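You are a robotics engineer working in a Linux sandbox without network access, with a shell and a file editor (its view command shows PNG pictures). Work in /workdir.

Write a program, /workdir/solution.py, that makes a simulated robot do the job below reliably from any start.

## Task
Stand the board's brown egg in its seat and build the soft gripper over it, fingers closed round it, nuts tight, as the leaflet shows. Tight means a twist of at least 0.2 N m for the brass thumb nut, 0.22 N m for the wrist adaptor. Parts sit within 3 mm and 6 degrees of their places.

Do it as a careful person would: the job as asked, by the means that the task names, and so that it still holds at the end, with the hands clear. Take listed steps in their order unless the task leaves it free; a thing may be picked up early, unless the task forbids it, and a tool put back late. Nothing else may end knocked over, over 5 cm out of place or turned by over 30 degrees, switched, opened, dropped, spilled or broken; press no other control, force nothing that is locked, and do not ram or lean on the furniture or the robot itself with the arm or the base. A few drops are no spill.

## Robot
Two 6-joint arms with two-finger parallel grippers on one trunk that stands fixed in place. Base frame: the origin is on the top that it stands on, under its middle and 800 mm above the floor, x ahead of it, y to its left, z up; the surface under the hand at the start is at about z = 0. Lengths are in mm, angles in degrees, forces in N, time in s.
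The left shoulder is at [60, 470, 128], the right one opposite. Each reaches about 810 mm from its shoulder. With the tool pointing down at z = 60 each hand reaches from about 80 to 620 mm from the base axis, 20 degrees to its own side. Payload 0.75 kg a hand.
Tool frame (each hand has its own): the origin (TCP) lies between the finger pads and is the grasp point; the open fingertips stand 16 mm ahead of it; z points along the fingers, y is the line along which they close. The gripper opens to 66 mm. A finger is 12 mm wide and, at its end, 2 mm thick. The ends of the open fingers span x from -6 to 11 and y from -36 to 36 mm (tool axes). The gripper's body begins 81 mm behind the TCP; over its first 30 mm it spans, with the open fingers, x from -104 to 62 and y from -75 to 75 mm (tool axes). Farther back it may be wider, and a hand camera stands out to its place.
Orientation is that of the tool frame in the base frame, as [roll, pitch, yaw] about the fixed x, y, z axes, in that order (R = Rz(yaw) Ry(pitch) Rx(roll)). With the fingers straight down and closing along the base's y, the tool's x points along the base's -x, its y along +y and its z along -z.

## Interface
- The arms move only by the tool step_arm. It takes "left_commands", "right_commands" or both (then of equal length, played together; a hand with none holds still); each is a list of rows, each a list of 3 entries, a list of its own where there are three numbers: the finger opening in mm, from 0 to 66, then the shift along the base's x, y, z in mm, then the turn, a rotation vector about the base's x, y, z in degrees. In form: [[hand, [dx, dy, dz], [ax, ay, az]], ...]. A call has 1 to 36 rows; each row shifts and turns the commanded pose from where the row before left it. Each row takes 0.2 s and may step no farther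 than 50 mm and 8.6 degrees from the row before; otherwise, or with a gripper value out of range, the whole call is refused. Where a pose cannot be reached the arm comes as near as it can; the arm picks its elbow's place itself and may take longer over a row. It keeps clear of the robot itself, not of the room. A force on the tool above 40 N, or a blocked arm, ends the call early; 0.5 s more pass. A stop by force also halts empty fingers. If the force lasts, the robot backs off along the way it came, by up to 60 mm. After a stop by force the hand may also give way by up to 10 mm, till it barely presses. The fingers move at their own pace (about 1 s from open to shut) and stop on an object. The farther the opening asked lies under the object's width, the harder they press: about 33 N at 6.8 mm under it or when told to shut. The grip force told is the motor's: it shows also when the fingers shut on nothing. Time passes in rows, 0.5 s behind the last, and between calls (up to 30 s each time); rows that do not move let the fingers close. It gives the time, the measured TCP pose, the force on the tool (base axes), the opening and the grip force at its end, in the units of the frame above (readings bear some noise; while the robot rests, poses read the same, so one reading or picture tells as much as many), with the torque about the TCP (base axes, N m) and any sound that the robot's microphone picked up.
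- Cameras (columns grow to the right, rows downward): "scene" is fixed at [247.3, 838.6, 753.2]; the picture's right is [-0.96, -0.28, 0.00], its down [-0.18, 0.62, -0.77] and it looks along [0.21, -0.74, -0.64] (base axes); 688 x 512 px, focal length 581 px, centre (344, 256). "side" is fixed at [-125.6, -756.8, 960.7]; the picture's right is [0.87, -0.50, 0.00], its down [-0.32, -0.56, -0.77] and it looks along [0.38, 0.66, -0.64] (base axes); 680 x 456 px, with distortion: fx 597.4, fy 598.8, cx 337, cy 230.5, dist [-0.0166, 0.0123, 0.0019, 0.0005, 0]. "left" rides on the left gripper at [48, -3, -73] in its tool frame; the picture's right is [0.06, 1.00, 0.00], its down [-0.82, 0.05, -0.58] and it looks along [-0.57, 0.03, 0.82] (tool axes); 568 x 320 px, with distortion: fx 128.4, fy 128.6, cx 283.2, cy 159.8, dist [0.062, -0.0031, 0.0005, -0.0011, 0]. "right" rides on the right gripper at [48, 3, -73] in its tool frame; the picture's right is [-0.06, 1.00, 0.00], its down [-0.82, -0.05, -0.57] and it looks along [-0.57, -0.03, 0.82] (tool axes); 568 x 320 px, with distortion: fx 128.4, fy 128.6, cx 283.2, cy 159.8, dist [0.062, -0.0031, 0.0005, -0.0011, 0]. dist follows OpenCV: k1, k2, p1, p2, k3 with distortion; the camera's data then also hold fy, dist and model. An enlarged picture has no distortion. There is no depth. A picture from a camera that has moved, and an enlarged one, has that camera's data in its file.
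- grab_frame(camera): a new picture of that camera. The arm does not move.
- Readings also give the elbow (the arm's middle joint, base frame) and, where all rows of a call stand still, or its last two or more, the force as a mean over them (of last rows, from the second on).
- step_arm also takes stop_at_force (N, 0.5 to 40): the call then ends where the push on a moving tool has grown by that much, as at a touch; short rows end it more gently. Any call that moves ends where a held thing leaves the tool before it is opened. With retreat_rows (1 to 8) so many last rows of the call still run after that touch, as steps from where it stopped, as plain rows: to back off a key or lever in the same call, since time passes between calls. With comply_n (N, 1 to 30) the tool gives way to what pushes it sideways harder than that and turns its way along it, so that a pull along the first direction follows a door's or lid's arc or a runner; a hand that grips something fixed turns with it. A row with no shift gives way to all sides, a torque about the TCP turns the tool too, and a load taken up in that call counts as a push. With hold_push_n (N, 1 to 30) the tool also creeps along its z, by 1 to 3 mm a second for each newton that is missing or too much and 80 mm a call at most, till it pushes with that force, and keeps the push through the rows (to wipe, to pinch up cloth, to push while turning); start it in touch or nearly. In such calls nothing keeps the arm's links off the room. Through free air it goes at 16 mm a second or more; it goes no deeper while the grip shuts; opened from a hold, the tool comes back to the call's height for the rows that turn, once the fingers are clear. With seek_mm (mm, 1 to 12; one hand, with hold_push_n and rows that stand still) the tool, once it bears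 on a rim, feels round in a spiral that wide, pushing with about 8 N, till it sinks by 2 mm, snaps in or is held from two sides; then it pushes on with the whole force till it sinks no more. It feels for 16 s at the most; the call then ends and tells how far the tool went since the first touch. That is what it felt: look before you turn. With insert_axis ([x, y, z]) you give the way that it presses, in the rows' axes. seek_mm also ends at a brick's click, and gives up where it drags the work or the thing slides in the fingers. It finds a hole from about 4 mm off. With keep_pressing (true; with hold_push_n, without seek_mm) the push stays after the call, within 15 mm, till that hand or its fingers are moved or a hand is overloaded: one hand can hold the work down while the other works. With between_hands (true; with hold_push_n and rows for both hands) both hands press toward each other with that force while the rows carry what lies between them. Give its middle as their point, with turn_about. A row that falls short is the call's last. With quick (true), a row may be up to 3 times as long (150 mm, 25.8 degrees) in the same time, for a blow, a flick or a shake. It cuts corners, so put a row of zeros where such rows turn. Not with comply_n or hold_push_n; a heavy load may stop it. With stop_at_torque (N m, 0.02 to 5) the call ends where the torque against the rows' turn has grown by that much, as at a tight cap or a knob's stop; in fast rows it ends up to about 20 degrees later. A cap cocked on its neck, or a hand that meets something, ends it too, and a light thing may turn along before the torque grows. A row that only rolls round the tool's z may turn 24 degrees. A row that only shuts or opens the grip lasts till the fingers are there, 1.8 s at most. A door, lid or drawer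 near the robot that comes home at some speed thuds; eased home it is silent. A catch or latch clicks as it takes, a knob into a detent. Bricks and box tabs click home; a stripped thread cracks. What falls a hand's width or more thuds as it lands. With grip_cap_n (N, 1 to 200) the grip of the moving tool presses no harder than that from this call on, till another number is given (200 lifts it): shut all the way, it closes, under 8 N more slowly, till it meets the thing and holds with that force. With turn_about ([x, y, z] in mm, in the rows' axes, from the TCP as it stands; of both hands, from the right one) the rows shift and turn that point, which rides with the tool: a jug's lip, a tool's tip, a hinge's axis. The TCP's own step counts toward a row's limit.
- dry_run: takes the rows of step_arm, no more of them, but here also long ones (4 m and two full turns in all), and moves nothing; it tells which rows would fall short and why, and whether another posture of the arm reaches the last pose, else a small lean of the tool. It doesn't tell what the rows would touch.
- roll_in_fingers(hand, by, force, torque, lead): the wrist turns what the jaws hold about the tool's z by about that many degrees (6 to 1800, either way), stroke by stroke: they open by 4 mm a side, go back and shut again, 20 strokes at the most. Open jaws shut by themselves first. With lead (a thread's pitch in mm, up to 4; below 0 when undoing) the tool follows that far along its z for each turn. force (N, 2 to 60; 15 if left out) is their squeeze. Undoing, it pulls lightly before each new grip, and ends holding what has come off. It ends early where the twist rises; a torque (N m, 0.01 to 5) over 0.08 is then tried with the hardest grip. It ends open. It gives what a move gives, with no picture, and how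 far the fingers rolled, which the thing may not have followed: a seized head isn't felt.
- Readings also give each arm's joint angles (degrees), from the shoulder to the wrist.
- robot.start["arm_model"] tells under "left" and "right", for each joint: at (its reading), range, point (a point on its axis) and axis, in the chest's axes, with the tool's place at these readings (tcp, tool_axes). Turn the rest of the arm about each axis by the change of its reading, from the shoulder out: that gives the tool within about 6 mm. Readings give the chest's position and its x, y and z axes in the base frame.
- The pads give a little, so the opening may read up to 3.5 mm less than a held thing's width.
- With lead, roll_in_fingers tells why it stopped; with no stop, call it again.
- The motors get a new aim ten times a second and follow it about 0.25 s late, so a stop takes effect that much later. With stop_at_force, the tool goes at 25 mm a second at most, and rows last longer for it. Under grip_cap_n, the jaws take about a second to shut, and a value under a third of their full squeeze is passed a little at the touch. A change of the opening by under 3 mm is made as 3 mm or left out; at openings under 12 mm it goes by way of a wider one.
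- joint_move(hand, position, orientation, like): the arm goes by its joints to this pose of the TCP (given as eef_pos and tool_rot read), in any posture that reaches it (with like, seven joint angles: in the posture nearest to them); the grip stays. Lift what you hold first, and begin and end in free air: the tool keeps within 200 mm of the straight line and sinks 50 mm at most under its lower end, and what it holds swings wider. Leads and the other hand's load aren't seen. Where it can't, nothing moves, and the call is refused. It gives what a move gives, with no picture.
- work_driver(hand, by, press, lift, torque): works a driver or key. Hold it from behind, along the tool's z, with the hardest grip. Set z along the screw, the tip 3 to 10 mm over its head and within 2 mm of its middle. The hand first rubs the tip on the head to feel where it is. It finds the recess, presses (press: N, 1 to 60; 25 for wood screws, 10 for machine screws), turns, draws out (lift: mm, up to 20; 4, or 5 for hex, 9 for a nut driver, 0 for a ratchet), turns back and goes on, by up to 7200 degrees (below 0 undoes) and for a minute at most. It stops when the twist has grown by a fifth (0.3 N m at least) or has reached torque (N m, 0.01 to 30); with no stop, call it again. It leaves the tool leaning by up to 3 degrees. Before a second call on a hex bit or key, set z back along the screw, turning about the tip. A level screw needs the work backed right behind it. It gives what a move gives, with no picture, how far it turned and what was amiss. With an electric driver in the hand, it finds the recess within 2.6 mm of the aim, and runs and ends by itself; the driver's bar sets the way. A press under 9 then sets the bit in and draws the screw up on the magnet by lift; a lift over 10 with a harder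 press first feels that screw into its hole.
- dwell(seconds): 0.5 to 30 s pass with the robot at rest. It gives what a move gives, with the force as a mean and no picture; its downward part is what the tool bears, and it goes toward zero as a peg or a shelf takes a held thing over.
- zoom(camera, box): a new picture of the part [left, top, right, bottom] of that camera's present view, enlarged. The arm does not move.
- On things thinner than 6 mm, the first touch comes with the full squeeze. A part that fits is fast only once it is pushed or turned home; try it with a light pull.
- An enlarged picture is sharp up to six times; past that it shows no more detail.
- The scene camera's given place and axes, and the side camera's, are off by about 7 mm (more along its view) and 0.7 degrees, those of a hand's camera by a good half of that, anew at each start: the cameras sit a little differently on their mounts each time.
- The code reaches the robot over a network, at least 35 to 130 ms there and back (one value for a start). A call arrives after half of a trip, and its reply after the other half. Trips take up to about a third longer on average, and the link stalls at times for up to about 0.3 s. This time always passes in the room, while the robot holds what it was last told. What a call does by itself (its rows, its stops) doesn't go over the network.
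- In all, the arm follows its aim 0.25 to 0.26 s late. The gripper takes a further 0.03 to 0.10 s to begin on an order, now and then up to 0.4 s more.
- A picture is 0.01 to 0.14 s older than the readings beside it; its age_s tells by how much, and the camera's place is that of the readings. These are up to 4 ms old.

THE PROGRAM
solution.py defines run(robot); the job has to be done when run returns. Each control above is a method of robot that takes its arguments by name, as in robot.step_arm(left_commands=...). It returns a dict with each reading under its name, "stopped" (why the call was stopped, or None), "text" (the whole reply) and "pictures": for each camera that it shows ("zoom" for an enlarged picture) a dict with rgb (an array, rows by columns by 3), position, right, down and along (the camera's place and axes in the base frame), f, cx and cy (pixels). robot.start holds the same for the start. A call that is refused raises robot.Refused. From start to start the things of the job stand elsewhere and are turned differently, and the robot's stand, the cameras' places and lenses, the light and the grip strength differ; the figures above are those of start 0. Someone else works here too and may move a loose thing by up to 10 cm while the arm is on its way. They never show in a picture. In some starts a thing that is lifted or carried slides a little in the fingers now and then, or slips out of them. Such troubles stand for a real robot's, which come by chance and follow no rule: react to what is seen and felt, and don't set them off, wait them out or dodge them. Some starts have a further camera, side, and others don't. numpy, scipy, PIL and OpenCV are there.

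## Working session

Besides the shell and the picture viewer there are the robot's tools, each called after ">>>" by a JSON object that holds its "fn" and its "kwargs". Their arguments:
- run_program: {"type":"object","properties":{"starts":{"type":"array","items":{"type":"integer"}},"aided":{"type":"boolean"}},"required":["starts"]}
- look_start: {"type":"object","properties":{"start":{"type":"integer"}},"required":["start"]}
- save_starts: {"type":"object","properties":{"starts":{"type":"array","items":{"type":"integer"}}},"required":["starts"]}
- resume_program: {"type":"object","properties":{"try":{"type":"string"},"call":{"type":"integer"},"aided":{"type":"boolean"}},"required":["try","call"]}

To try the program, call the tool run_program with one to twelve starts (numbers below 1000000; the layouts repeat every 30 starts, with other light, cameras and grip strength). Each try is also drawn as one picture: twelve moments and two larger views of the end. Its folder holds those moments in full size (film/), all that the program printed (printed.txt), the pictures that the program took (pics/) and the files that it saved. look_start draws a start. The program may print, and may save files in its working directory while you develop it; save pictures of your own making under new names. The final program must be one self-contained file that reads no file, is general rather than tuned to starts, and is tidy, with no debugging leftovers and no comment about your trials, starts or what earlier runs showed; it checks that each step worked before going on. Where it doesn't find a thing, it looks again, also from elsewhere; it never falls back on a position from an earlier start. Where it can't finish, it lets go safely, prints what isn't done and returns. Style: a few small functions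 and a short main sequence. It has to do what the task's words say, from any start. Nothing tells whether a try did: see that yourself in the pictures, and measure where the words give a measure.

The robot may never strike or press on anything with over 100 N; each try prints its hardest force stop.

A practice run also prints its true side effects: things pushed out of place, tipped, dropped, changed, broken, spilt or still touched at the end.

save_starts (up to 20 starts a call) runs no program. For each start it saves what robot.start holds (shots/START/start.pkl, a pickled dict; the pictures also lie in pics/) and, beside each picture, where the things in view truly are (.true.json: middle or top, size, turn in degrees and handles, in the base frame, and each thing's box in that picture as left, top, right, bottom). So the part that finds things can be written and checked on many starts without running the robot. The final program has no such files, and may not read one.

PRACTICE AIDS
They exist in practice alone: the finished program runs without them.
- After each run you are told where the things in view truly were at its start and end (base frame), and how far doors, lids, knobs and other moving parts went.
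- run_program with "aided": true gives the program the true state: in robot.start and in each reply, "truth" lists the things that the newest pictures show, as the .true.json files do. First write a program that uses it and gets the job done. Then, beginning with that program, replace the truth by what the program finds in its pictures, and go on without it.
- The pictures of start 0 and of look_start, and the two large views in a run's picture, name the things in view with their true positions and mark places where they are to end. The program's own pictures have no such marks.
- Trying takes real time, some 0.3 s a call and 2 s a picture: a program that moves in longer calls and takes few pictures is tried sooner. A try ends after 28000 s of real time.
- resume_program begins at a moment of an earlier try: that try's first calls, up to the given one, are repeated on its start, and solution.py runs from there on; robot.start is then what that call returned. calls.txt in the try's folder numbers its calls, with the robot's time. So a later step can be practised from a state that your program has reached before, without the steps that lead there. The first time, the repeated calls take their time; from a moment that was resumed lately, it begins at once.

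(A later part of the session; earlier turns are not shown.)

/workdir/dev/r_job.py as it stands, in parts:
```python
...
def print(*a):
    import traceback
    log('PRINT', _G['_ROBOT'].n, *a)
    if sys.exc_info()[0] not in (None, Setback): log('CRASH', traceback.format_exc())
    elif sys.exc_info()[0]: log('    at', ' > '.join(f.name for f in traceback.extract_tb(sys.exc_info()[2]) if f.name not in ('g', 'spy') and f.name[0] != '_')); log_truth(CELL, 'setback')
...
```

View /workdir/pics/m.png

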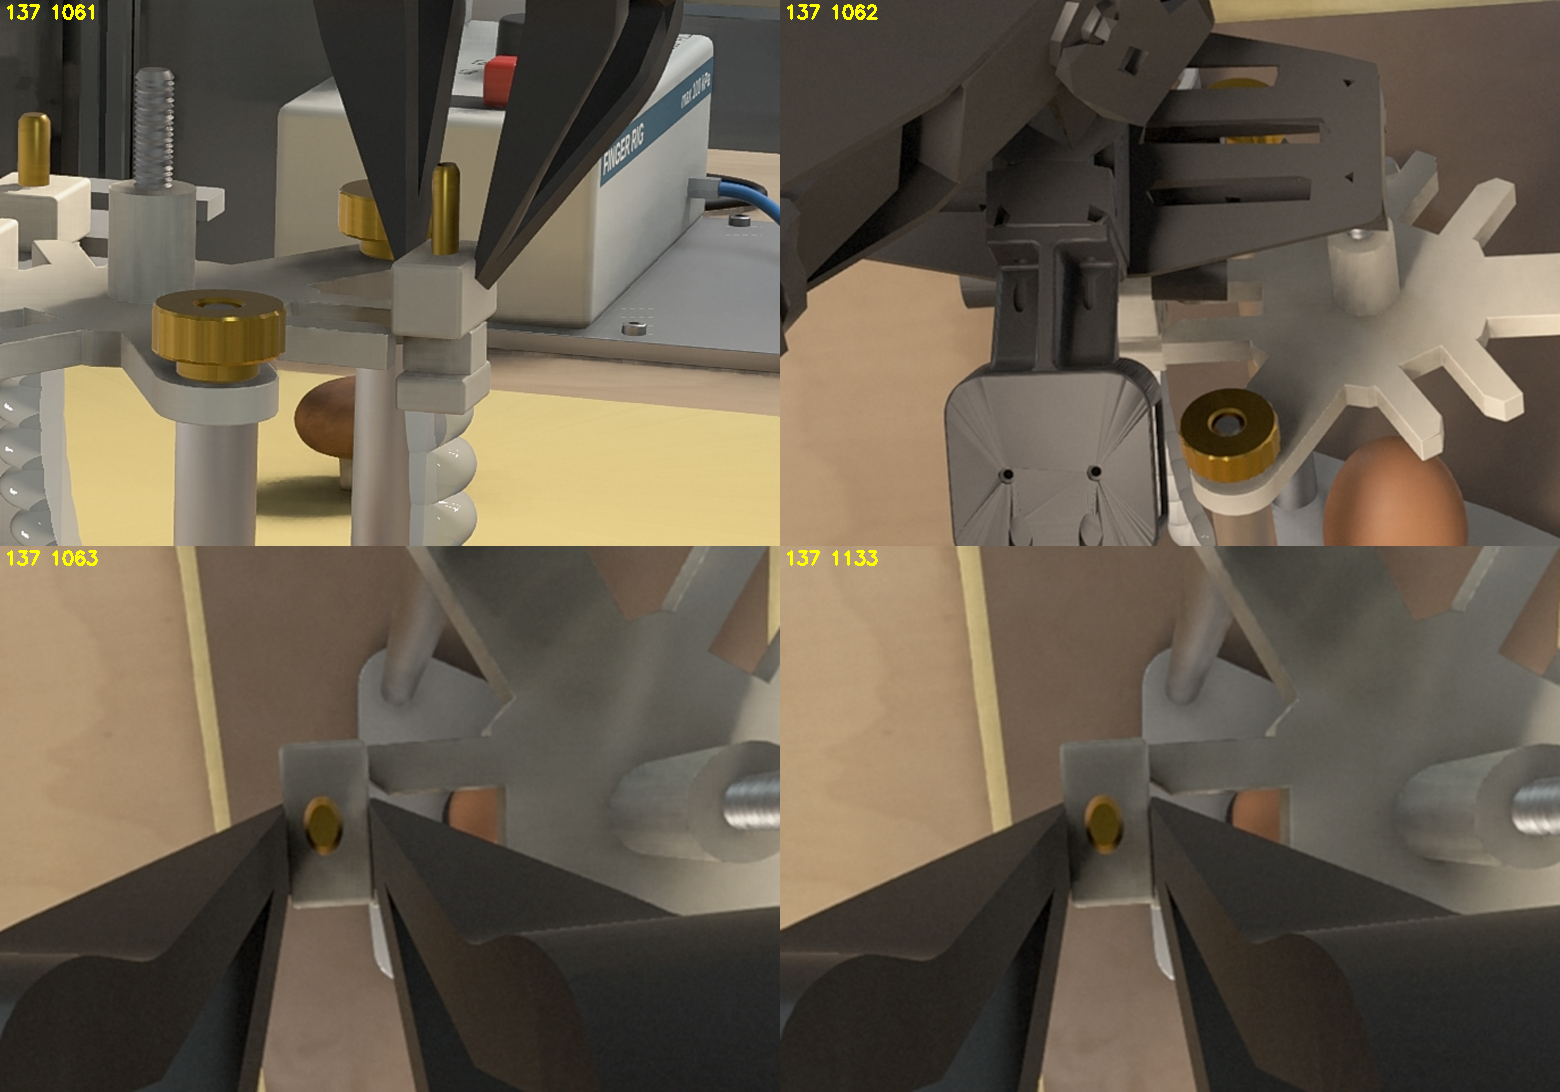

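```bash
cd /workdir/runs/050_start137; grep "see 106[123] \|see 93[0-9] \|see 94[0-9] \|see 95[0-5] " log.txt | grep finger | cut -c1-170; ls o | grep "^106\|^094\|^093"; python3 - <<'E'
import cv2, numpy as np, glob
a=cv2.imread(glob.glob('o/1061_finger*')[0]); b=cv2.imread(glob.glob('o/1063_finger*')[0])
print(a.shape,b.shape)
a=cv2.resize(a[130:420,280:500],None,fx=3.5,fy=3.5,interpolation=cv2.INTER_CUBIC)
h,w=b.shape[:2]
b=cv2.resize(b[h//2-100:h//2+100,w//2-110:w//2+42],None,fx=5.07,fy=5.07,interpolation=cv2.INTER_CUBIC)
H=min(len(a),len(b)); cv2.imwrite('/workdir/pics/m.png',np.hstack([a[:H],b[:H]]))
E
```

```text
   see 930 right finger True score 0.80 seen 138 sur 6 step [ 0.1  0.5  1.4  0.3 -0.   0.2] doubt [0.3 0.3 1.  0.3 0.2 0.2]
   see 944 right finger True score 0.76 seen 110 sur 4 step [-0.2 -1.7  0.5 -2.1 -0.1 -1.1] doubt [0.3 1.3 1.2 4.  2.  2. ]
   see 947 right finger True score 0.64 seen 81 sur 1 step [-0.  -0.  -0.4 -0.4  0.   0.4] doubt [0.1 0.1 0.6 0.4 0.3 0.3]
   see 950 right finger True score 0.68 seen 79 sur 4 step [ 0.  -0.1 -0.9 -0.4 -0.3  0.6] doubt [0.1 0.2 0.5 0.5 0.3 0.3]
   see 953 right finger True score 0.70 seen 84 sur 4 step [-0.   0.  -0.6  0.1 -0.1  0.7] doubt [0.1 0.2 0.5 0.4 0.3 0.4]
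   see 954 scene finger False score 0.42 seen 237 sur 19 step [ 0.5  0.1 -1.4  0.4 -0.6  0.2] doubt [0.2 0.4 0.5 0.4 0.3 0.3]
   see 955 side finger None  step [] doubt [0.2 0.3 0.6 0.4 0.3 0.3]
   see 1061 scene finger False score 0.60 seen 230 sur 30 step [ 0.5 -0.1 -0.9  0.  -1.3  0.3] doubt [0.2 0.3 0.5 0.3 0.3 0.4]
   see 1062 side finger None  step [] doubt [0.2 0.3 0.5 0.3 0.3 0.4]
   see 1063 right finger True score 0.69 seen 90 sur 0 step [-0.   0.  -0.1 -0.   0.1 -0.2] doubt [0.1 0.1 0.4 0.3 0.3 0.4]
0930_finger.jpg
0944_finger.jpg
0947_finger.jpg
1061_finger_NO.jpg
1063_finger.jpg
1066_finger_NO.jpg
1068_finger.jpg
(512, 688, 3) (319, 568, 3)
```

View /workdir/pics/m.png

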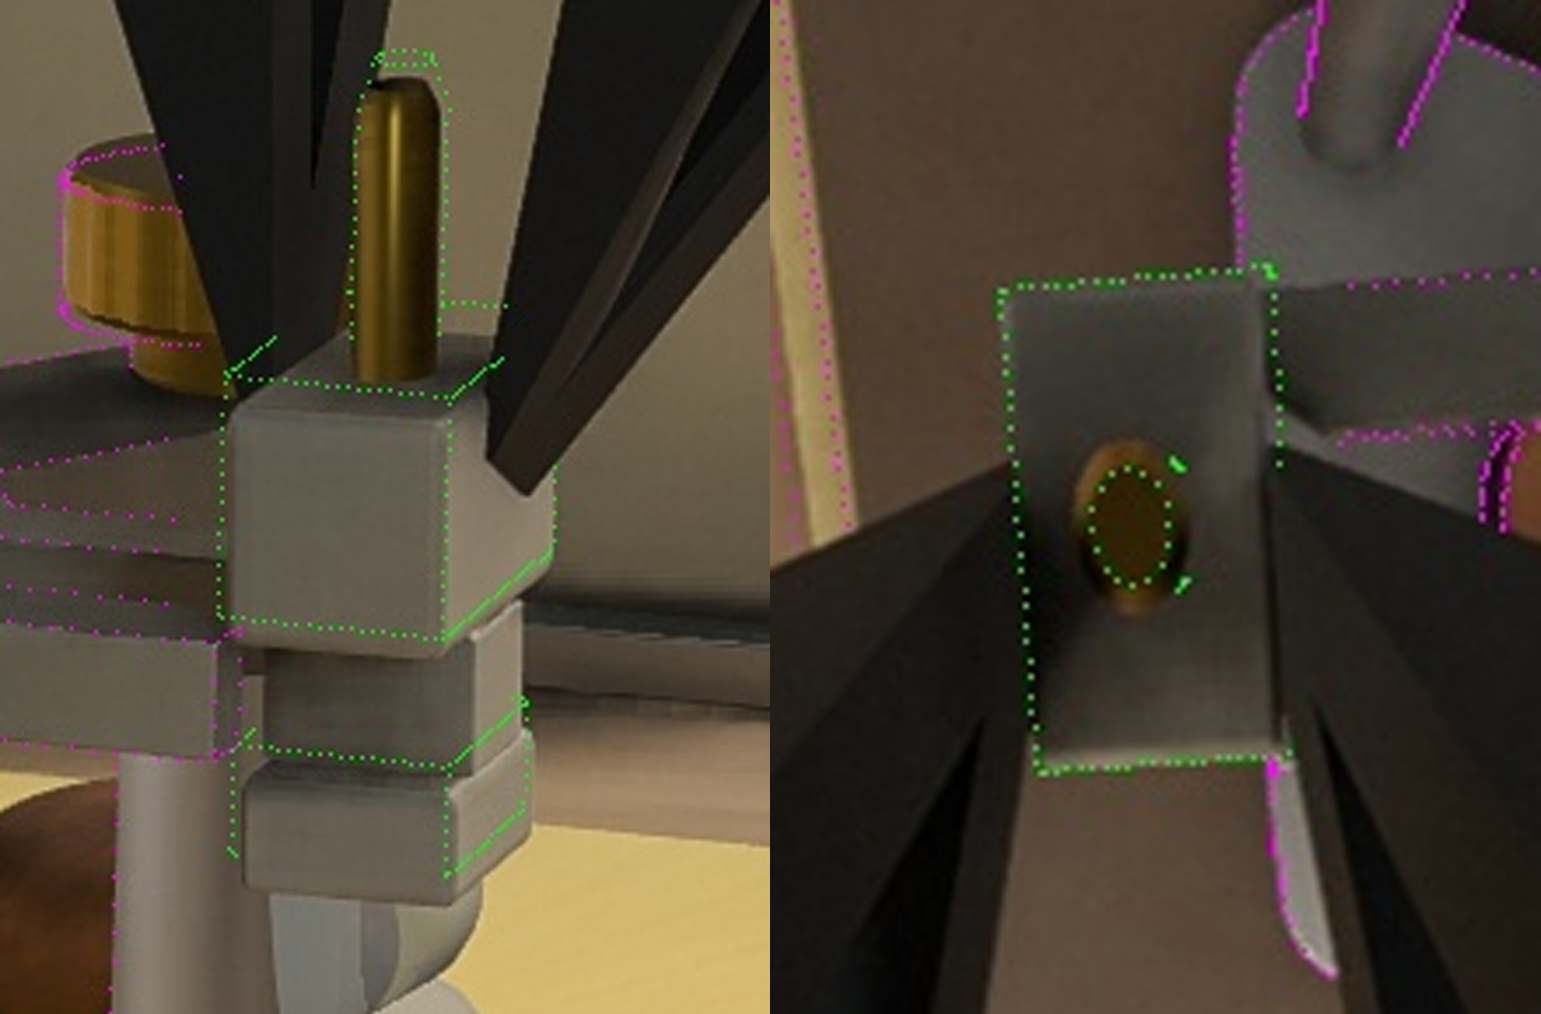

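```bash
cd /workdir; wc -l src/*; cat src/i_handling.py
```

```text
   134 src/a_geometry.py
   245 src/b_shapes.py
   258 src/c_vision.py
    86 src/d_belief.py
   255 src/e_arm.py
    96 src/f_space.py
   275 src/g_cell.py
   221 src/h_parts.py
   597 src/i_handling.py
   149 src/j_job.py
  2316 total
# ---------------------------------------------------------------------------------------------- handling

RACK_WAY = pose(at=np.array([(-46, 0, 2), (0, 0, 2), (0, 0, 0)]))
STEP, SNUG, TIGHT = 7.5, .22, .44
BACKS = np.array([0, 8, 20, 35, 50, 75, 100, 130])


class Site(namedtuple('Site', 'base way')):
    """A place for a part, as the last of a way of poses in the frame of a thing."""

    def world(self):
        return self.base.world() @ self.way

    def axis(self):
        """The direction of the way's last stretch."""
        return unit(np.diff(self.world()[-2:, :3, 3], axis=0)[0])

    def tolerance(self):
        return np.r_[.4 + .8 * abs(self.axis() @ self.world()[-1, :3, :3]), 1.5, 1.5, 2]

    def matching(self, part):
        """The same site, turned as nearly like the part as its symmetry allows."""
        offsets = twist(inv(self.world()[-1] @ part.kind.symmetry) @ part.world())
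        return Site(self.base, self.way @ part.kind.symmetry[norm(offsets[:, 3:], axis=1).argmin()])

    def gap(self, part):
        return move(self.matching(part).world()[-1], part.shape.middle) - part.centre()

    def shortfall(self, part):
        return self.gap(part) @ self.axis()

    def misfit(self, part):
        """How far a part is from this place, in mm and in degrees."""
        offset = inv(self.matching(part).world()[-1]) @ part.world()
        return norm(self.gap(part)), angle(offset[:3, 2], Z) if part.kind.round else norm(twist(offset)[3:])

    def holds(self, part):
        """Whether a part has gone so far in that it stays."""
        aside = norm(np.cross(self.gap(part), self.axis()))
        return -9 < self.shortfall(part) < part.kind.caught and aside < 4 and self.misfit(part)[1] < 20


def backed(tools, distance):
    """Tool poses drawn back between the fingers' own line and straight up."""
    y, z = tools[..., :3, 1], tools[..., :3, 2]
    return frame(np.eye(3), np.multiply.outer(distance, unit(Z - y * y[..., 2:] - z))) @ tools


def standoffs(arm, tools, clearance, least, slack=0):
    """From how far back the tool poses are best approached, and at what cost. A cramped standoff costs more."""
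    backs, costs, tight = np.zeros(len(tools)), np.full(len(tools), np.inf), np.zeros(len(tools))
    left = np.arange(len(tools))
    for back in BACKS:
        q = arm.joints(backed(tools[left], back))
        play = leeway(q) + slack / 3
        left, play, room = left[play > 1], play[play > 1], clearance(q[play > 1]) + slack
        left, play, room = (values[room > .3 + .03 * back] for values in (left, play, room))
        tight[left] = np.maximum(tight[left], (2 + .1 * back) / (room + .5) + 8 / (play + 2))
        free = (room > 15) & (back >= least)
        cost = tight[left] + back / 100 + np.where(free, 0, 10 if back >= 20 else np.inf)
        backs[left[cost < costs[left]]] = back
        costs[left], left = np.minimum(costs[left], cost), left[~free]
    return backs, costs


def reach(cell, arm, part, T, tools, opening, slack=0):
    """Standoffs and costs of these poses of the tool round the part, if that lay at T."""
    found, usable = np.full((2, len(tools)), np.inf), tools[:, 2, 2] < .3
    clearance = cell.clearance(arm, opening, [part], [(part.shape, T)], laden=False)
    found[:, usable] = standoffs(arm, tools[usable], clearance, 50, slack)
    return found


def way_costs(cell, arm, part, way, grips, opening, slack=0, turns=None):
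    """The costs of turns and grips for a part that is led along a way of poses, and taken or let go at the last."""
    held = combine(part.kind.symmetry if turns is None else turns, grips)
    costs = reach(cell, arm, part, way[-1], way[-1] @ held, opening, slack)[1]
    clearance = cell.clearance(arm, part.kind.width, [part], laden=False)
    for T in way[:-1]:
        costs[np.isfinite(costs)] += .5 * standoffs(arm, T @ held[np.isfinite(costs)], clearance, 0, slack)[1]
    return costs.reshape(-1, len(grips))


def rack_sites(cell, part):
    """The free slots of the rack, for a finger that faces either way."""
    others = [inv(cell.board.world()) @ other.world() for other in cell.parts if other is not part]
    return [Site(cell.board, RACK_WAY @ pose((0, 0, yaw), (x - yaw / 25, y, 122)))
            for x, y in RACK_SLOTS if all(norm(T[:3, 3] - (x, y, 122)) > 25 for T in others) for yaw in (0, 180)]


def board_sites(cell, part, turns):
    """Sites on free stretches of the board, for a part in any of these turns."""
    spots = move(cell.board.world(), grid(rect(-95, 130, -270, 280), 15, 9))
    others = np.vstack([move(t.world(), t.shape.points) for t in cell.things() if t is not part])
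    room = norm(spots[:, None, :2] - others[others[:, 2] > BOARD_TOP + 3, :2], axis=2).min(1) - part.kind.size
    room[cell.hidden(spots, spots.mean(0) + 9000 * Z, [part])] = -1
    turns = turns @ pose(at=-part.shape.middle)
    turns = along(Z, BOARD_TOP - move(turns, part.kind.shape.points)[..., 2].min(1)) @ turns
    worth, places = np.minimum(room, 60) - .03 * norm(spots - part.centre(), axis=1) - 99 * (room < 8), []
    while len(places) < len(turns) or len(places) < 5 * len(turns) and worth.max() > -30:
        best = spots[worth.argmax()]
        places += list(pose(at=best * (1, 1, 0)) @ turns)
        worth[norm(spots - best, axis=1) < 110] = -999
    return [Site(cell.board, inv(cell.board.world()) @ along(Z, [12, 0]) @ T) for T in places]


def resting_sites(cell, part):
    """Sites where a part would lie still, to be taken up anew."""
    if part.kind.shape is FINGER:
        return rack_sites(cell, part)
    lying = about(Z, np.arange(0, 360, 45)) @ about(Y, 90)
    return board_sites(cell, part, np.r_[pose()[None], lying] if part.kind.round else about(Z, np.arange(0, 120, 20)))


def way_in(cell, part, site):
    """The poses that lead to where a part is, in its own frame: along its slot or pin if it is in one.

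    A finger that hangs askew in the rack is set straight on the way.
    """
    for other in [site] + rack_sites(cell, part) * (part.kind.shape is FINGER):
        way, (off, askew) = other.world()[:, :3, 3], other.misfit(part)
        if off < min(norm(way[0] - way[-1]) + 15, 30) and (other is site or askew < 90):
            end = part.world() if other is site or askew < 6 else other.world()[-1]
            return np.r_[inv(part.world()) @ pose(at=way[:-1] - way[-1]) @ end, [pose()]]
    return pose()[None]


def plans(cell, part, site):
    """Ever more painstaking plans: the cost, the arm and grip to take a part with, and the site to take it to next.

    In the second it may be put down on the way. In the third the fingers may open less, and close on it askew.
    In the fourth they reach less far round it.
    """
    def costs(way, opening, turns):
        return np.array([way_costs(cell, arm, part, way, grips, opening, 0, turns) for arm in cell.arms])

    def best():
        own = kind.costs + 2 * grips[:, 2, 2] + 5 + 2 * cell.whim(2, len(grips))
        table = np.array([first.min(1)] + ends)
        hops = (table[:, None] + table + own).reshape(len(table), len(table), -1)
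        total, after = dijkstra(hops.min(2), indices=1, return_predecessors=True)
        after = max(after[0], 1)
        side, k = divmod(hops[0, after].argmin(), len(grips))
        return total[0], cell.arms[side], turns[first[side, :, k].argmin()] @ grips[k], sites[after - 1], part

    kind, start, turns, grips = part.kind, part.world() @ way_in(cell, part, site), part.kind.symmetry, part.kind.grips
    first, sites, ends = costs(start, kind.gape, turns), [site], [costs(site.world(), kind.ajar, turns).min(1)]
    yield best()
    sites += resting_sites(cell, part)
    ends += [costs(other.world(), kind.gape, turns[::1 + kind.round]).min(1) + 2 * part.hops for other in sites[1:]]
    yield best()
    turns = pivot(kind.waist * Z, ASKEW) if kind.round else turns
    for penalty in (0, 10):
        first = costs(start, kind.ajar, turns) + 20 * norm(turns[:, 2:3, :2], axis=2) + penalty
        yield best()
        grips = pose(at=grips[:, :3, 2] * (-2.5, -2.5, 0)) @ grips


def easiest(cell, parts, site):
    """The plan for the part that is easiest to bring to a site."""
    options = []
    for enough, more in zip((16, 19, 35, np.inf), zip(*[plans(cell, part, site) for part in parts])):
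        options += more
        best = min(options, key=lambda option: option[0])
        if best[0] < enough:
            return best[1:]
    raise Setback(f'no hand gets at the {parts[0].kind.name}')


def opening_for(cell, arm, part, tool):
    """The fingers open well clear of a part if there is room for that."""
    roomy = cell.clearance(arm, part.kind.gape, [part], laden=False)(arm.joints(tool)) > .3
    return part.kind.gape if roomy else part.kind.ajar


def approach(cell, part, arm, grip, fast=False, opening=None):
    """Brings the open fingers round a part, at this pose of the tool in the part's frame. A loose part must show."""
    planned = part.world() @ grip
    opening = opening or opening_for(cell, arm, part, planned)
    back = reach(cell, arm, part, part.world(), planned[None], opening, 1)[0, 0] or 20
    arm.set_jaws(opening)
    cell.go(arm, arm.joints(backed(planned, back)))
    stops = [back] + [stop for stop in (45, 18) if stop < back - 15] + [0]
    for stop, after in zip(stops, stops[1:]):
        view = cell.look(arm, part.centre(), part.kind.size + 14)
        if cell.observe(part, view, .53, NUDGED) is False and not fast:
            raise Setback(f'the {part.kind.name} is not where it was')
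        if cell.clearance(arm, opening, [part])(arm.joints(part.world() @ grip)) < -3:
            raise Setback(f'there is no room round the {part.kind.name}')
        arm.glide(inv(grip), *backed(part.world() @ grip, [stop, after]) @ inv(grip))
    return back


def pinch(part, arm, grip, tolerance=(1, 1, 1, 2, 2, 2)):
    """Shuts the fingers on a part. Gives the lag of the joints before that."""
    arm.settle(inv(grip), part.world(), np.array(tolerance), 5)
    if norm(arm.error(pose(at=PINCH), part.world() @ grip @ pose(at=PINCH))[:3]) > 5:
        raise Setback(f'the hand does not get round the {part.kind.name}')
    lag, arm.girth = arm.lag, part.kind.girth(grip)
    arm.set_jaws(0, part.kind.squeeze)
    if not arm.gripping() or arm.width > arm.girth + 2 + part.kind.width * abs(grip[2, 1]):
        raise Setback(f'the fingers missed the {part.kind.name}')
    return lag


def pick(cell, part, arm, grip):
    """Takes hold of a part. Tells how far to draw back with it."""
    part.sure, part.rescues = False, 0
    back = approach(cell, part, arm, grip)
    pinch(part, arm, grip)
    cell.belief.adopt(part, arm)
    askew = abs(grip[2, 1]) * norm(grip[:2, 1])
    part.local[1, 3] -= move(part.local, move(grip, PINCH))[1]
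    arm.load, part.sure = cell.belief.reset(part, part.drift(1) + part.kind.doubt(0, 50 * askew)), True
    return back


def draw_out(cell, arm, site, back=40):
    """Takes the held part out of where it lies."""
    part = arm.load
    way = part.world() @ way_in(cell, part, site)[::-1]
    for start, goal in zip(way, way[1:]):
        arm.glide(part.local, start, goal, 8)
    arm.glide(pose(), arm.world(), backed(arm.world(), back), 20)
    check_load(cell, arm)


def check_load(cell, arm, view=None):
    """Sees how the held part lies in the fingers. Soft parts are squashed between them."""
    part, kind = arm.load, arm.load.kind
    if kind.soft:
        share = (arm.width + .3 + min(kind.squeeze / 33, 1)) / arm.girth
        part.shape = Squashed(kind.shape, part.local[1, :3], np.clip(share, .7, 1))
    view = view or cell.snap(arm.camera, part.centre(), kind.size + 10)
    if not arm.gripping() or cell.observe(part, view, .5, (.2, 2, 5)) is False and part.sure:
        part.sure = False
        raise Setback(f'the {kind.name} has slipped')


def bring(cell, arm, site):
    """Carries the held part to the last stretch of a site's way. Gives the site, turned to suit the hand."""
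    part, grip = arm.load, inv(arm.load.local)
    costs = way_costs(cell, arm, part, site.world(), grip[None], part.kind.ajar, slack=3)
    if np.isinf(costs.min()):
        raise Setback(f'the {part.kind.name} lies wrongly in the fingers')
    site = Site(site.base, site.way @ part.kind.symmetry[costs.argmin()])
    tool = site.world()[0] @ grip
    back = standoffs(arm, tool[None], cell.clearance(arm), 20 * (len(site.way) < 3), 3)[0][0]
    back = back or 60 * (len(site.way) < 3)
    cell.go(arm, arm.joints(backed(tool, back)))
    for k in range(2):
        cell.bearings(cell.snap(arm.camera))
        watch(cell, arm, site)
        way = site.world() @ inv(part.local)
        way = np.r_[backed(way[0], [back, 15, 0] if len(way) < 3 else [back, 0]), way[1:-1]] @ part.local
        arm.glide(part.local, *way[k:k + 2])
    return site


def watch(cell, arm, site, camera=None):
    """Looks at the held part and at the place that it is to go to. Tells whether that place was seen."""
    part = arm.load
    ends = np.array([part.centre(), move(site.world()[-1], part.shape.middle)])
    view = cell.snap(camera or arm.camera, ends.mean(0), norm(ends[0] - ends[1]) / 2 + part.kind.size + 8)
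    if camera is None:
        check_load(cell, arm, view)
        return cell.review(view, site.base)
    return cell.review(view, site.base) and cell.observe(part, view, .62)


def let_go(cell, arm, part):
    """Opens the fingers, and draws them back without brushing the part."""
    tool = arm.world()
    arm.set_jaws(opening_for(cell, arm, part, tool))
    arm.glide(pose(), tool, backed(tool, 6), 3.5)
    back = standoffs(arm, tool[None], cell.clearance(arm, without=[part]), 50, 3)[0][0] or 30
    arm.glide(pose(), *backed(tool, [6, back]), 15)


def release(cell, arm, parent):
    """Leaves the held part on a thing."""
    part, arm.load = arm.load, None
    part.shape, part.sure = part.kind.shape, False
    cell.belief.adopt(part, parent)
    cell.belief.jolt(part, 2)
    let_go(cell, arm, part)


def put_down(cell, arm, site):
    """Leaves the held part at a resting site. A squashed finger must swell first, or it would fall through the rack."""
    part, site, racked = arm.load, bring(cell, arm, site), len(site.way) == len(RACK_WAY)
    goal = pose(at=2 * racked * Z) @ site.world()[-1]
    arm.glide(part.local, part.world(), pose(at=2 * Z) @ goal, 6)
    arm.settle(part.local, goal, np.array([1, 1 - racked / 2, .7, 2, 2, 2]), 3 + 3 * racked)
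    if racked:
        arm.set_jaws(0, 4)
    release(cell, arm, site.base)
    part.sure, part.hops = racked, part.hops + 1


def fetch(cell, part, site):
    """Brings a part to a site, with as many changes of grip as that needs. Gives the arm, and the site as turned."""
    for _ in range(4):
        inside, (arm, grip, stop, _) = site.holds(part), easiest(cell, [part], site)
        back = pick(cell, part, arm, grip)
        if inside and stop is site:
            return arm, site.matching(part)
        draw_out(cell, arm, site, back)
        if stop is site:
            return arm, bring(cell, arm, site)
        put_down(cell, arm, stop)
        if not part.sure:
            confirm(cell, part)
    raise Setback(f'the {part.kind.name} does not come into a useful grip')


def unload(cell, arm, site):
    """Empties a hand after a setback. The part is put down, unless it is in its site or won't come away."""
    part = arm.load
    arm.set_jaws(0)
    if arm.width < 1.5:
        arm.load = None
        return strike_off(cell, part)
    part.rescues += 1
    if part.sure and site.holds(part) or part.rescues > 2:
        return release(cell, arm, site.base)
    part.sure, arm.girth = part.sure and arm.gripping(), min(arm.girth, arm.width + 2)
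    draw_out(cell, arm, site)
    hanging = board_sites(cell, part, about(Z, np.arange(0, 360, 45)) @ about(Y, 180) @ frame(part.local[:3, :3], 0 * Z))
    lifted = [[Site(other.base, along(Z, lift) @ other.way) for other in hanging] for lift in (0, 5, 12, 25)]
    for sites in [resting_sites(cell, part) * part.sure] + lifted:
        costs = [way_costs(cell, arm, part, other.world(), inv(part.local)[None], part.kind.gape).min() + cell.whim()
                 for other in sites]
        if np.isfinite(costs).any():
            return put_down(cell, arm, sites[np.argmin(costs)])
    raise Setback(f'there is no room for the {part.kind.name}')


# ---------------------------------------------------------------------------------------------- fitting

def align(cell, arm, site):
    """Looks and corrects till the held part stands exactly before the last stretch of its way."""
    for k in range(3):
        if not watch(cell, arm, site):
            cell.bearings(cell.snap(arm.camera))
        for camera in cell.fixed:
            watch(cell, arm, site, camera)
        if k and abs(arm.error(arm.load.local, site.world()[-2]) / site.tolerance()).max() < 1.3:
            return
        arm.settle(arm.load.local, site.world()[-2], site.tolerance())


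def enter(arm, site, depth=5.5, gate=0):
    """Feeds the held part forward, keeping it on its line. Tells whether it got that deep.

    If it strays from the line before it is through the gate, it goes back to start again.
    """
    start, axis, aim = site.world()[-2], site.axis(), 0
    for _ in range(12 + 3 * gate):
        error = arm.error(arm.load.local, start)
        sunk, astray = error[:3] @ (axis @ start[:3, :3]), abs(error[2]) > 1 and aim < gate + 1
        if gate and astray:
            aim = -.5
        elif sunk > depth:
            return True
        else:
            aim = min(max(aim, sunk) + 1.5, sunk + np.clip((4 - arm.bearing(axis)) / 2, -1, 3.5))
        arm.correct(arm.load.local, pose(at=aim * axis) @ start, site.tolerance())
    return False


def insert(cell, arm, site, forces=(3,)):
    """Pushes the held part home ever harder, or till it snaps in. It feels for the opening if it bears on a rim."""
    part, snaps = arm.load, arm.snaps
    for _ in range(3):
        if not site.holds(part):
            align(cell, arm, site)
            if not enter(arm, site):
                arm.feel(site.axis(), 3, 3)
        for force in forces:
            if arm.snaps == snaps:
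                arm.press(site.axis(), min(force + 2 * min(cell.mishaps, 3), 30))
        arm.ease(site.axis())
        cell.belief.jolt(site.base)
        watch(cell, arm, site)
        if site.holds(part):
            return
        arm.glide(part.local, part.world(), site.world()[-2], 5)
    raise Setback(f'the {part.kind.name} does not go home')


def nestle(cell, arm, site):
    """Stands the egg in its seat."""
    align(cell, arm, site)
    for share in (.4, .7, 1):
        arm.correct(arm.load.local, site.world()[0] @ along(Z, -10 * share), site.tolerance())
    arm.press(-Z, 2)


def slide(cell, arm, site):
    """Slides a finger into its slot. The stand gives way to a push, so only the pictures tell how it goes."""
    part = arm.load
    for height in (0, .8, -.8, 1.5, -1.5):
        if not site.holds(part):
            mouth = Site(site.base, site.way @ along(Z, height))
            align(cell, arm, mouth)
            enter(arm, mouth, 7, 4)
        left, stalls = site.shortfall(part), 0
        while stalls < 2:
            for stride in np.linspace(0, min(left + 1, 8), 3)[1:]:
                arm.correct(part.local, site.world()[-1] @ along(X, left - stride), site.tolerance())
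            cell.belief.jolt(site.base, 3)
            for camera in cell.fixed + [None]:
                watch(cell, arm, site, camera)
            before, left = left, site.shortfall(part)
            if left < 1:
                return
            stalls += before - left < stride / 3
        if left < 2.5:
            return
        arm.glide(part.local, part.world(), site.world()[-2], 5)
        cell.belief.jolt(site.base, 3)
    raise Setback('the finger does not go into its slot')


def best_stroke(cell, arm, part):
    """The best clockwise stroke of a hand round a threaded part: its worth, and the grips along it."""
    clearance, options = cell.clearance(arm, part.kind.gape, [part]), []
    for lean in (0, -10, 10, -17, 17, -24, 24, -32, 32, -40, 40):
        grip = pose((0, 180 - lean, 0), (part.kind.waist + 1) * Z) @ pose(at=(not lean) * 2 * X - PINCH)
        grips = about(Z, -np.arange(0, 720, STEP)) @ grip
        q = arm.joints(part.world() @ grips)
        good = (leeway(q) > 3) & (clearance(q) > 3) & (abs(q - np.roll(q, 1, 0)).max(1) < 25)
        run = 0
        for k in range(len(q)):
            run = min(run + 1, 41) * good[k]
            options.append(((run - 1) / (1 + (lean / 17) ** 2), grips[k + 1 - run:k + 1]))
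    return max(options, key=lambda option: option[0])


def wind(arm, held, axis, degrees, **options):
    """Turns a frame held by the hand clockwise about the z of another, and leads it onto that axis."""
    start = inv(axis) @ arm.world() @ held
    shares = np.linspace(0, 1, round(degrees / STEP) + 1)[1:]
    off = np.r_[start[:2, 3], .3 + degrees / 330, twist(swing(Z, start[:3, 2]))[3:]]
    path = axis @ untwist(-np.outer(shares, off)) @ pivot(start[:3, 3], about(Z, -degrees * shares)) @ start
    return arm.send(arm.joints(path @ inv(held)), **options)


def tighten(arm, axis):
    """Turns on in small steps till the twist is well over what is asked, friction and all. Gives its peak."""
    twists = [0]
    while len(twists) < 12 and max(twists) < TIGHT:
        turned_on = arm.joints(axis @ about(Z, -2) @ inv(axis) @ arm.world())
        arm.follow(np.array([arm.q, turned_on]), np.array([arm.lag, arm.lag]))
        twists.append(arm.torque[2])
        if len(twists) > 4 and max(twists[-2:]) < max(SNUG, max(twists) - .08):
            break
    return max(twists)


def regrip(cell, arm, part, grips):
    """Opens the fingers, turns them back well above what lies under the part, and shuts them on it again."""
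    arm.set_jaws(part.kind.gape)
    way = grips[:effort(arm.q, arm.joints(part.world() @ grips)).argmin() + 1:2][::-1]
    lifts = np.minimum(3.5 * np.arange(len(way))[::-1], 7)
    arm.send(arm.joints(part.world() @ along(Z, lifts) @ way), rest=1, quick=True)
    view, before = cell.snap(arm.camera, part.centre(), 50), part.world()
    if not (cell.review(view) or cell.regain()) or norm((part.world() - before)[:3, 3]) > 7:
        raise Setback('the stand has moved')
    part.local = part.local @ about(Z, twist(inv(part.world()) @ before)[5])
    cell.observe(part, view, .55)
    arm.lag, arm.moored = pinch(part, arm, grips[0], (1.3, 1.3, 2, 3, 3, 5)), True


def stroke(arm, part, home, steps, longest):
    """Turns a part on by so many steps, some at a time, and draws it toward home. Gives the twist at the end."""
    axis = part.world()
    held = inv(arm.world()) @ axis
    axis[:2, 3] += np.clip((home - axis)[:2, 3] / 3, -1, 1)
    for share in np.array_split(range(steps), steps // longest + 1):
        stopped = wind(arm, held, axis, STEP * len(share), stop_at_torque=.1)
        if not arm.gripping():
            raise Setback(f'the fingers have slipped off the {part.kind.name}')
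        part.local = part.local @ along(Z, -1.1 * STEP * len(share) / 360)
        peak = tighten(arm, axis) if stopped or arm.torque[2] > SNUG else 0
        if peak > SNUG + .03:
            break
    return peak


def screw(cell, part, site):
    """Runs a threaded part down to its place and tightens it. The stand may turn along at the end."""
    cell.belief.reset(part, spread(.3, .3, 1.5, 1, 1, 0))
    (_, grips), arm = max([(best_stroke(cell, arm, part), arm) for arm in cell.arms], key=lambda o: o[0][0])
    steps, home, peak, enough = len(grips) - 1, inv(cell.board.world()) @ part.world(), 0, TIGHT - .06
    k = standoffs(arm, part.world() @ grips, cell.clearance(arm, part.kind.gape), 50)[1].argmin()
    approach(cell, part, arm, grips[k], fast=True)
    for _ in range(600 // steps):
        regrip(cell, arm, part, grips)
        if peak > SNUG + .03:
            peak, enough = tighten(arm, part.world()), enough - .02
        else:
            peak = stroke(arm, part, cell.board.world() @ home, steps, 13 if site.shortfall(part) > 2 else 6)
        cell.belief.loosen(part, spread(.1, .1, .4, .2, .2, 0))
        cell.belief.jolt(part.parent, .6)
        if peak > SNUG + .03:
            cell.belief.loosen(cell.stand, loose(inv(cell.stand.world()) @ part.world(), (1, 1, 0), (0, 0, 5)))
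        if peak > enough:
            return let_go(cell, arm, part)
    raise Setback(f'the {part.kind.name} does not get tight')


def tamp(cell, part, site):
    """Presses a part down evenly, with a fingertip on either side of its middle."""
    (grips, _), = pinches([17 * Z], range(-30, 31, 10), 0, range(0, 360, 30))
    costs = [reach(cell, arm, part, part.world(), part.world() @ grips, part.kind.gape)[1] for arm in cell.arms]
    side, k = divmod(np.argmin(costs + 8 * grips[:, 2, 2] + cell.whim(len(grips))), len(grips))
    arm = cell.arms[side]
    approach(cell, part, arm, grips[k], fast=True)
    for force in (3, 14 + 4 * min(cell.mishaps, 3)):
        arm.press(site.axis(), force)
    arm.ease(site.axis())
    cell.belief.jolt(part, 2)
    let_go(cell, arm, part)


# -------------------------------------------------------------------------------------- minding the egg

EGG_SEATED, EGG_PIVOT, SHOULDER_HEIGHT, SHOULDER_RADIUS = 31.7 * Z, 24 * Z, 41, 17.9


def upright(egg):
    """The pose that the egg has when it is rolled upright in its seat."""
    T = egg.world()
    return pivot(move(T, EGG_PIVOT), swing(T[:3, 2], egg.parent.world()[:3, 2])) @ T


def leans(cell, egg, limit):
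    """Whether the egg leans by more than a limit. It is looked at from as many sides as it takes to tell."""
    egg.local[:3, 3] += EGG_SEATED + EGG_PIVOT - move(egg.local, EGG_PIVOT)
    cell.belief.reset(egg, loose(EGG_PIVOT, .6, (5, 5, 0)))
    views = []
    for camera in cell.fixed + [None] * 3:
        centre = move(egg.world(), 36 * Z)
        views.append(cell.snap(camera, centre, 100) if camera else cell.examine(centre, 50, views, [egg], (40, 52, 64)))
        cell.review(views[-1])
        cell.observe(egg, views[-1], .6)
        tilt, doubt = angle(egg.local[:3, 2], Z), np.linalg.eigvalsh(cell.belief.doubt(egg, egg.parent)[3:5, 3:5])[1] ** .5
        if doubt < 1.1 or tilt + 1.5 * doubt < limit:
            break
    return tilt > limit


def cradles(opening):
    """Tool poses, in the frame of an egg, with which the two fingertips just touch its shoulder from one side."""
    touch = pose(at=(-np.sqrt(SHOULDER_RADIUS ** 2 - opening ** 2 / 4), 0, SHOULDER_HEIGHT))
    corners = np.array([pose(at=(-9, 0, -15.25)), about(Z, 180) @ pose(at=(.8, 0, -15.25))])
    return combine(combine(THREEFOLD, touch @ about(Y, np.arange(85, 126, 5))), corners)


def nudge(cell, egg, past):
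    """Nudges the egg from the side toward which it leans to a little past upright, and holds it till it has settled."""
    options = []
    for arm, opening in product(cell.arms, (28, 31, 34)):
        tools = cell.stand.world() @ pose(at=EGG_SEATED) @ cradles(opening)
        room = cell.clearance(arm, opening, [egg])
        costs = standoffs(arm, tools @ along(Z, -8), room, 50)[1] + 6 / room(arm.joints(tools)).clip(1e-3, 6)
        aside = angle(tools[:, :3, 2] * (1, 1, 0), egg.world()[:3, 2] * (-1, -1, 0))
        costs += (aside - np.degrees(np.arcsin(opening / 2 / SHOULDER_RADIUS)) + 5).clip(0) / 1.5 + opening / 3
        costs += 99 * (leeway(arm.joints(tools)) < 1) + cell.whim(len(costs))
        options.append((costs.min(), arm, opening, tools[costs.argmin()]))
    cost, arm, opening, tool = min(options, key=lambda option: option[0])
    if cost > 70:
        raise Setback('no hand gets at the egg')
    grip = inv(upright(egg)) @ tool
    back = approach(cell, egg, arm, inv(egg.world()) @ tool @ along(Z, -8), True, opening)
    cell.observe(egg, cell.look(arm, egg.centre(), 45), .6)
    goal, ready = pose(at=past) @ upright(egg), upright(egg) @ grip @ along(Z, -8)
    arm.glide(inv(grip), ready @ inv(grip), goal, 2.5)
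    arm.settle(pose(at=PINCH), goal @ grip @ pose(at=PINCH), np.array([.5, .4, .4, 2, 2, 2]), 6)
    arm.read(cell.robot.dwell(seconds=12))
    egg.local = inv(egg.parent.world()) @ upright(egg)
    arm.glide(pose(), goal @ grip, ready, 3)
    arm.glide(pose(), ready, backed(ready, back), 12)



def right_egg(cell, egg):
    """The egg creeps in its seat while the stand is worked on. It is nudged back, farther each time it still leans."""
    past = np.zeros(3)
    for _ in range(4):
        if not leans(cell, egg, 4 + .4 * min(cell.mishaps, 3)):
            return
        past -= egg.world()[:3, 2] * (4, 4, 0)
        nudge(cell, egg, past)
    raise Setback('the egg still leans')
```

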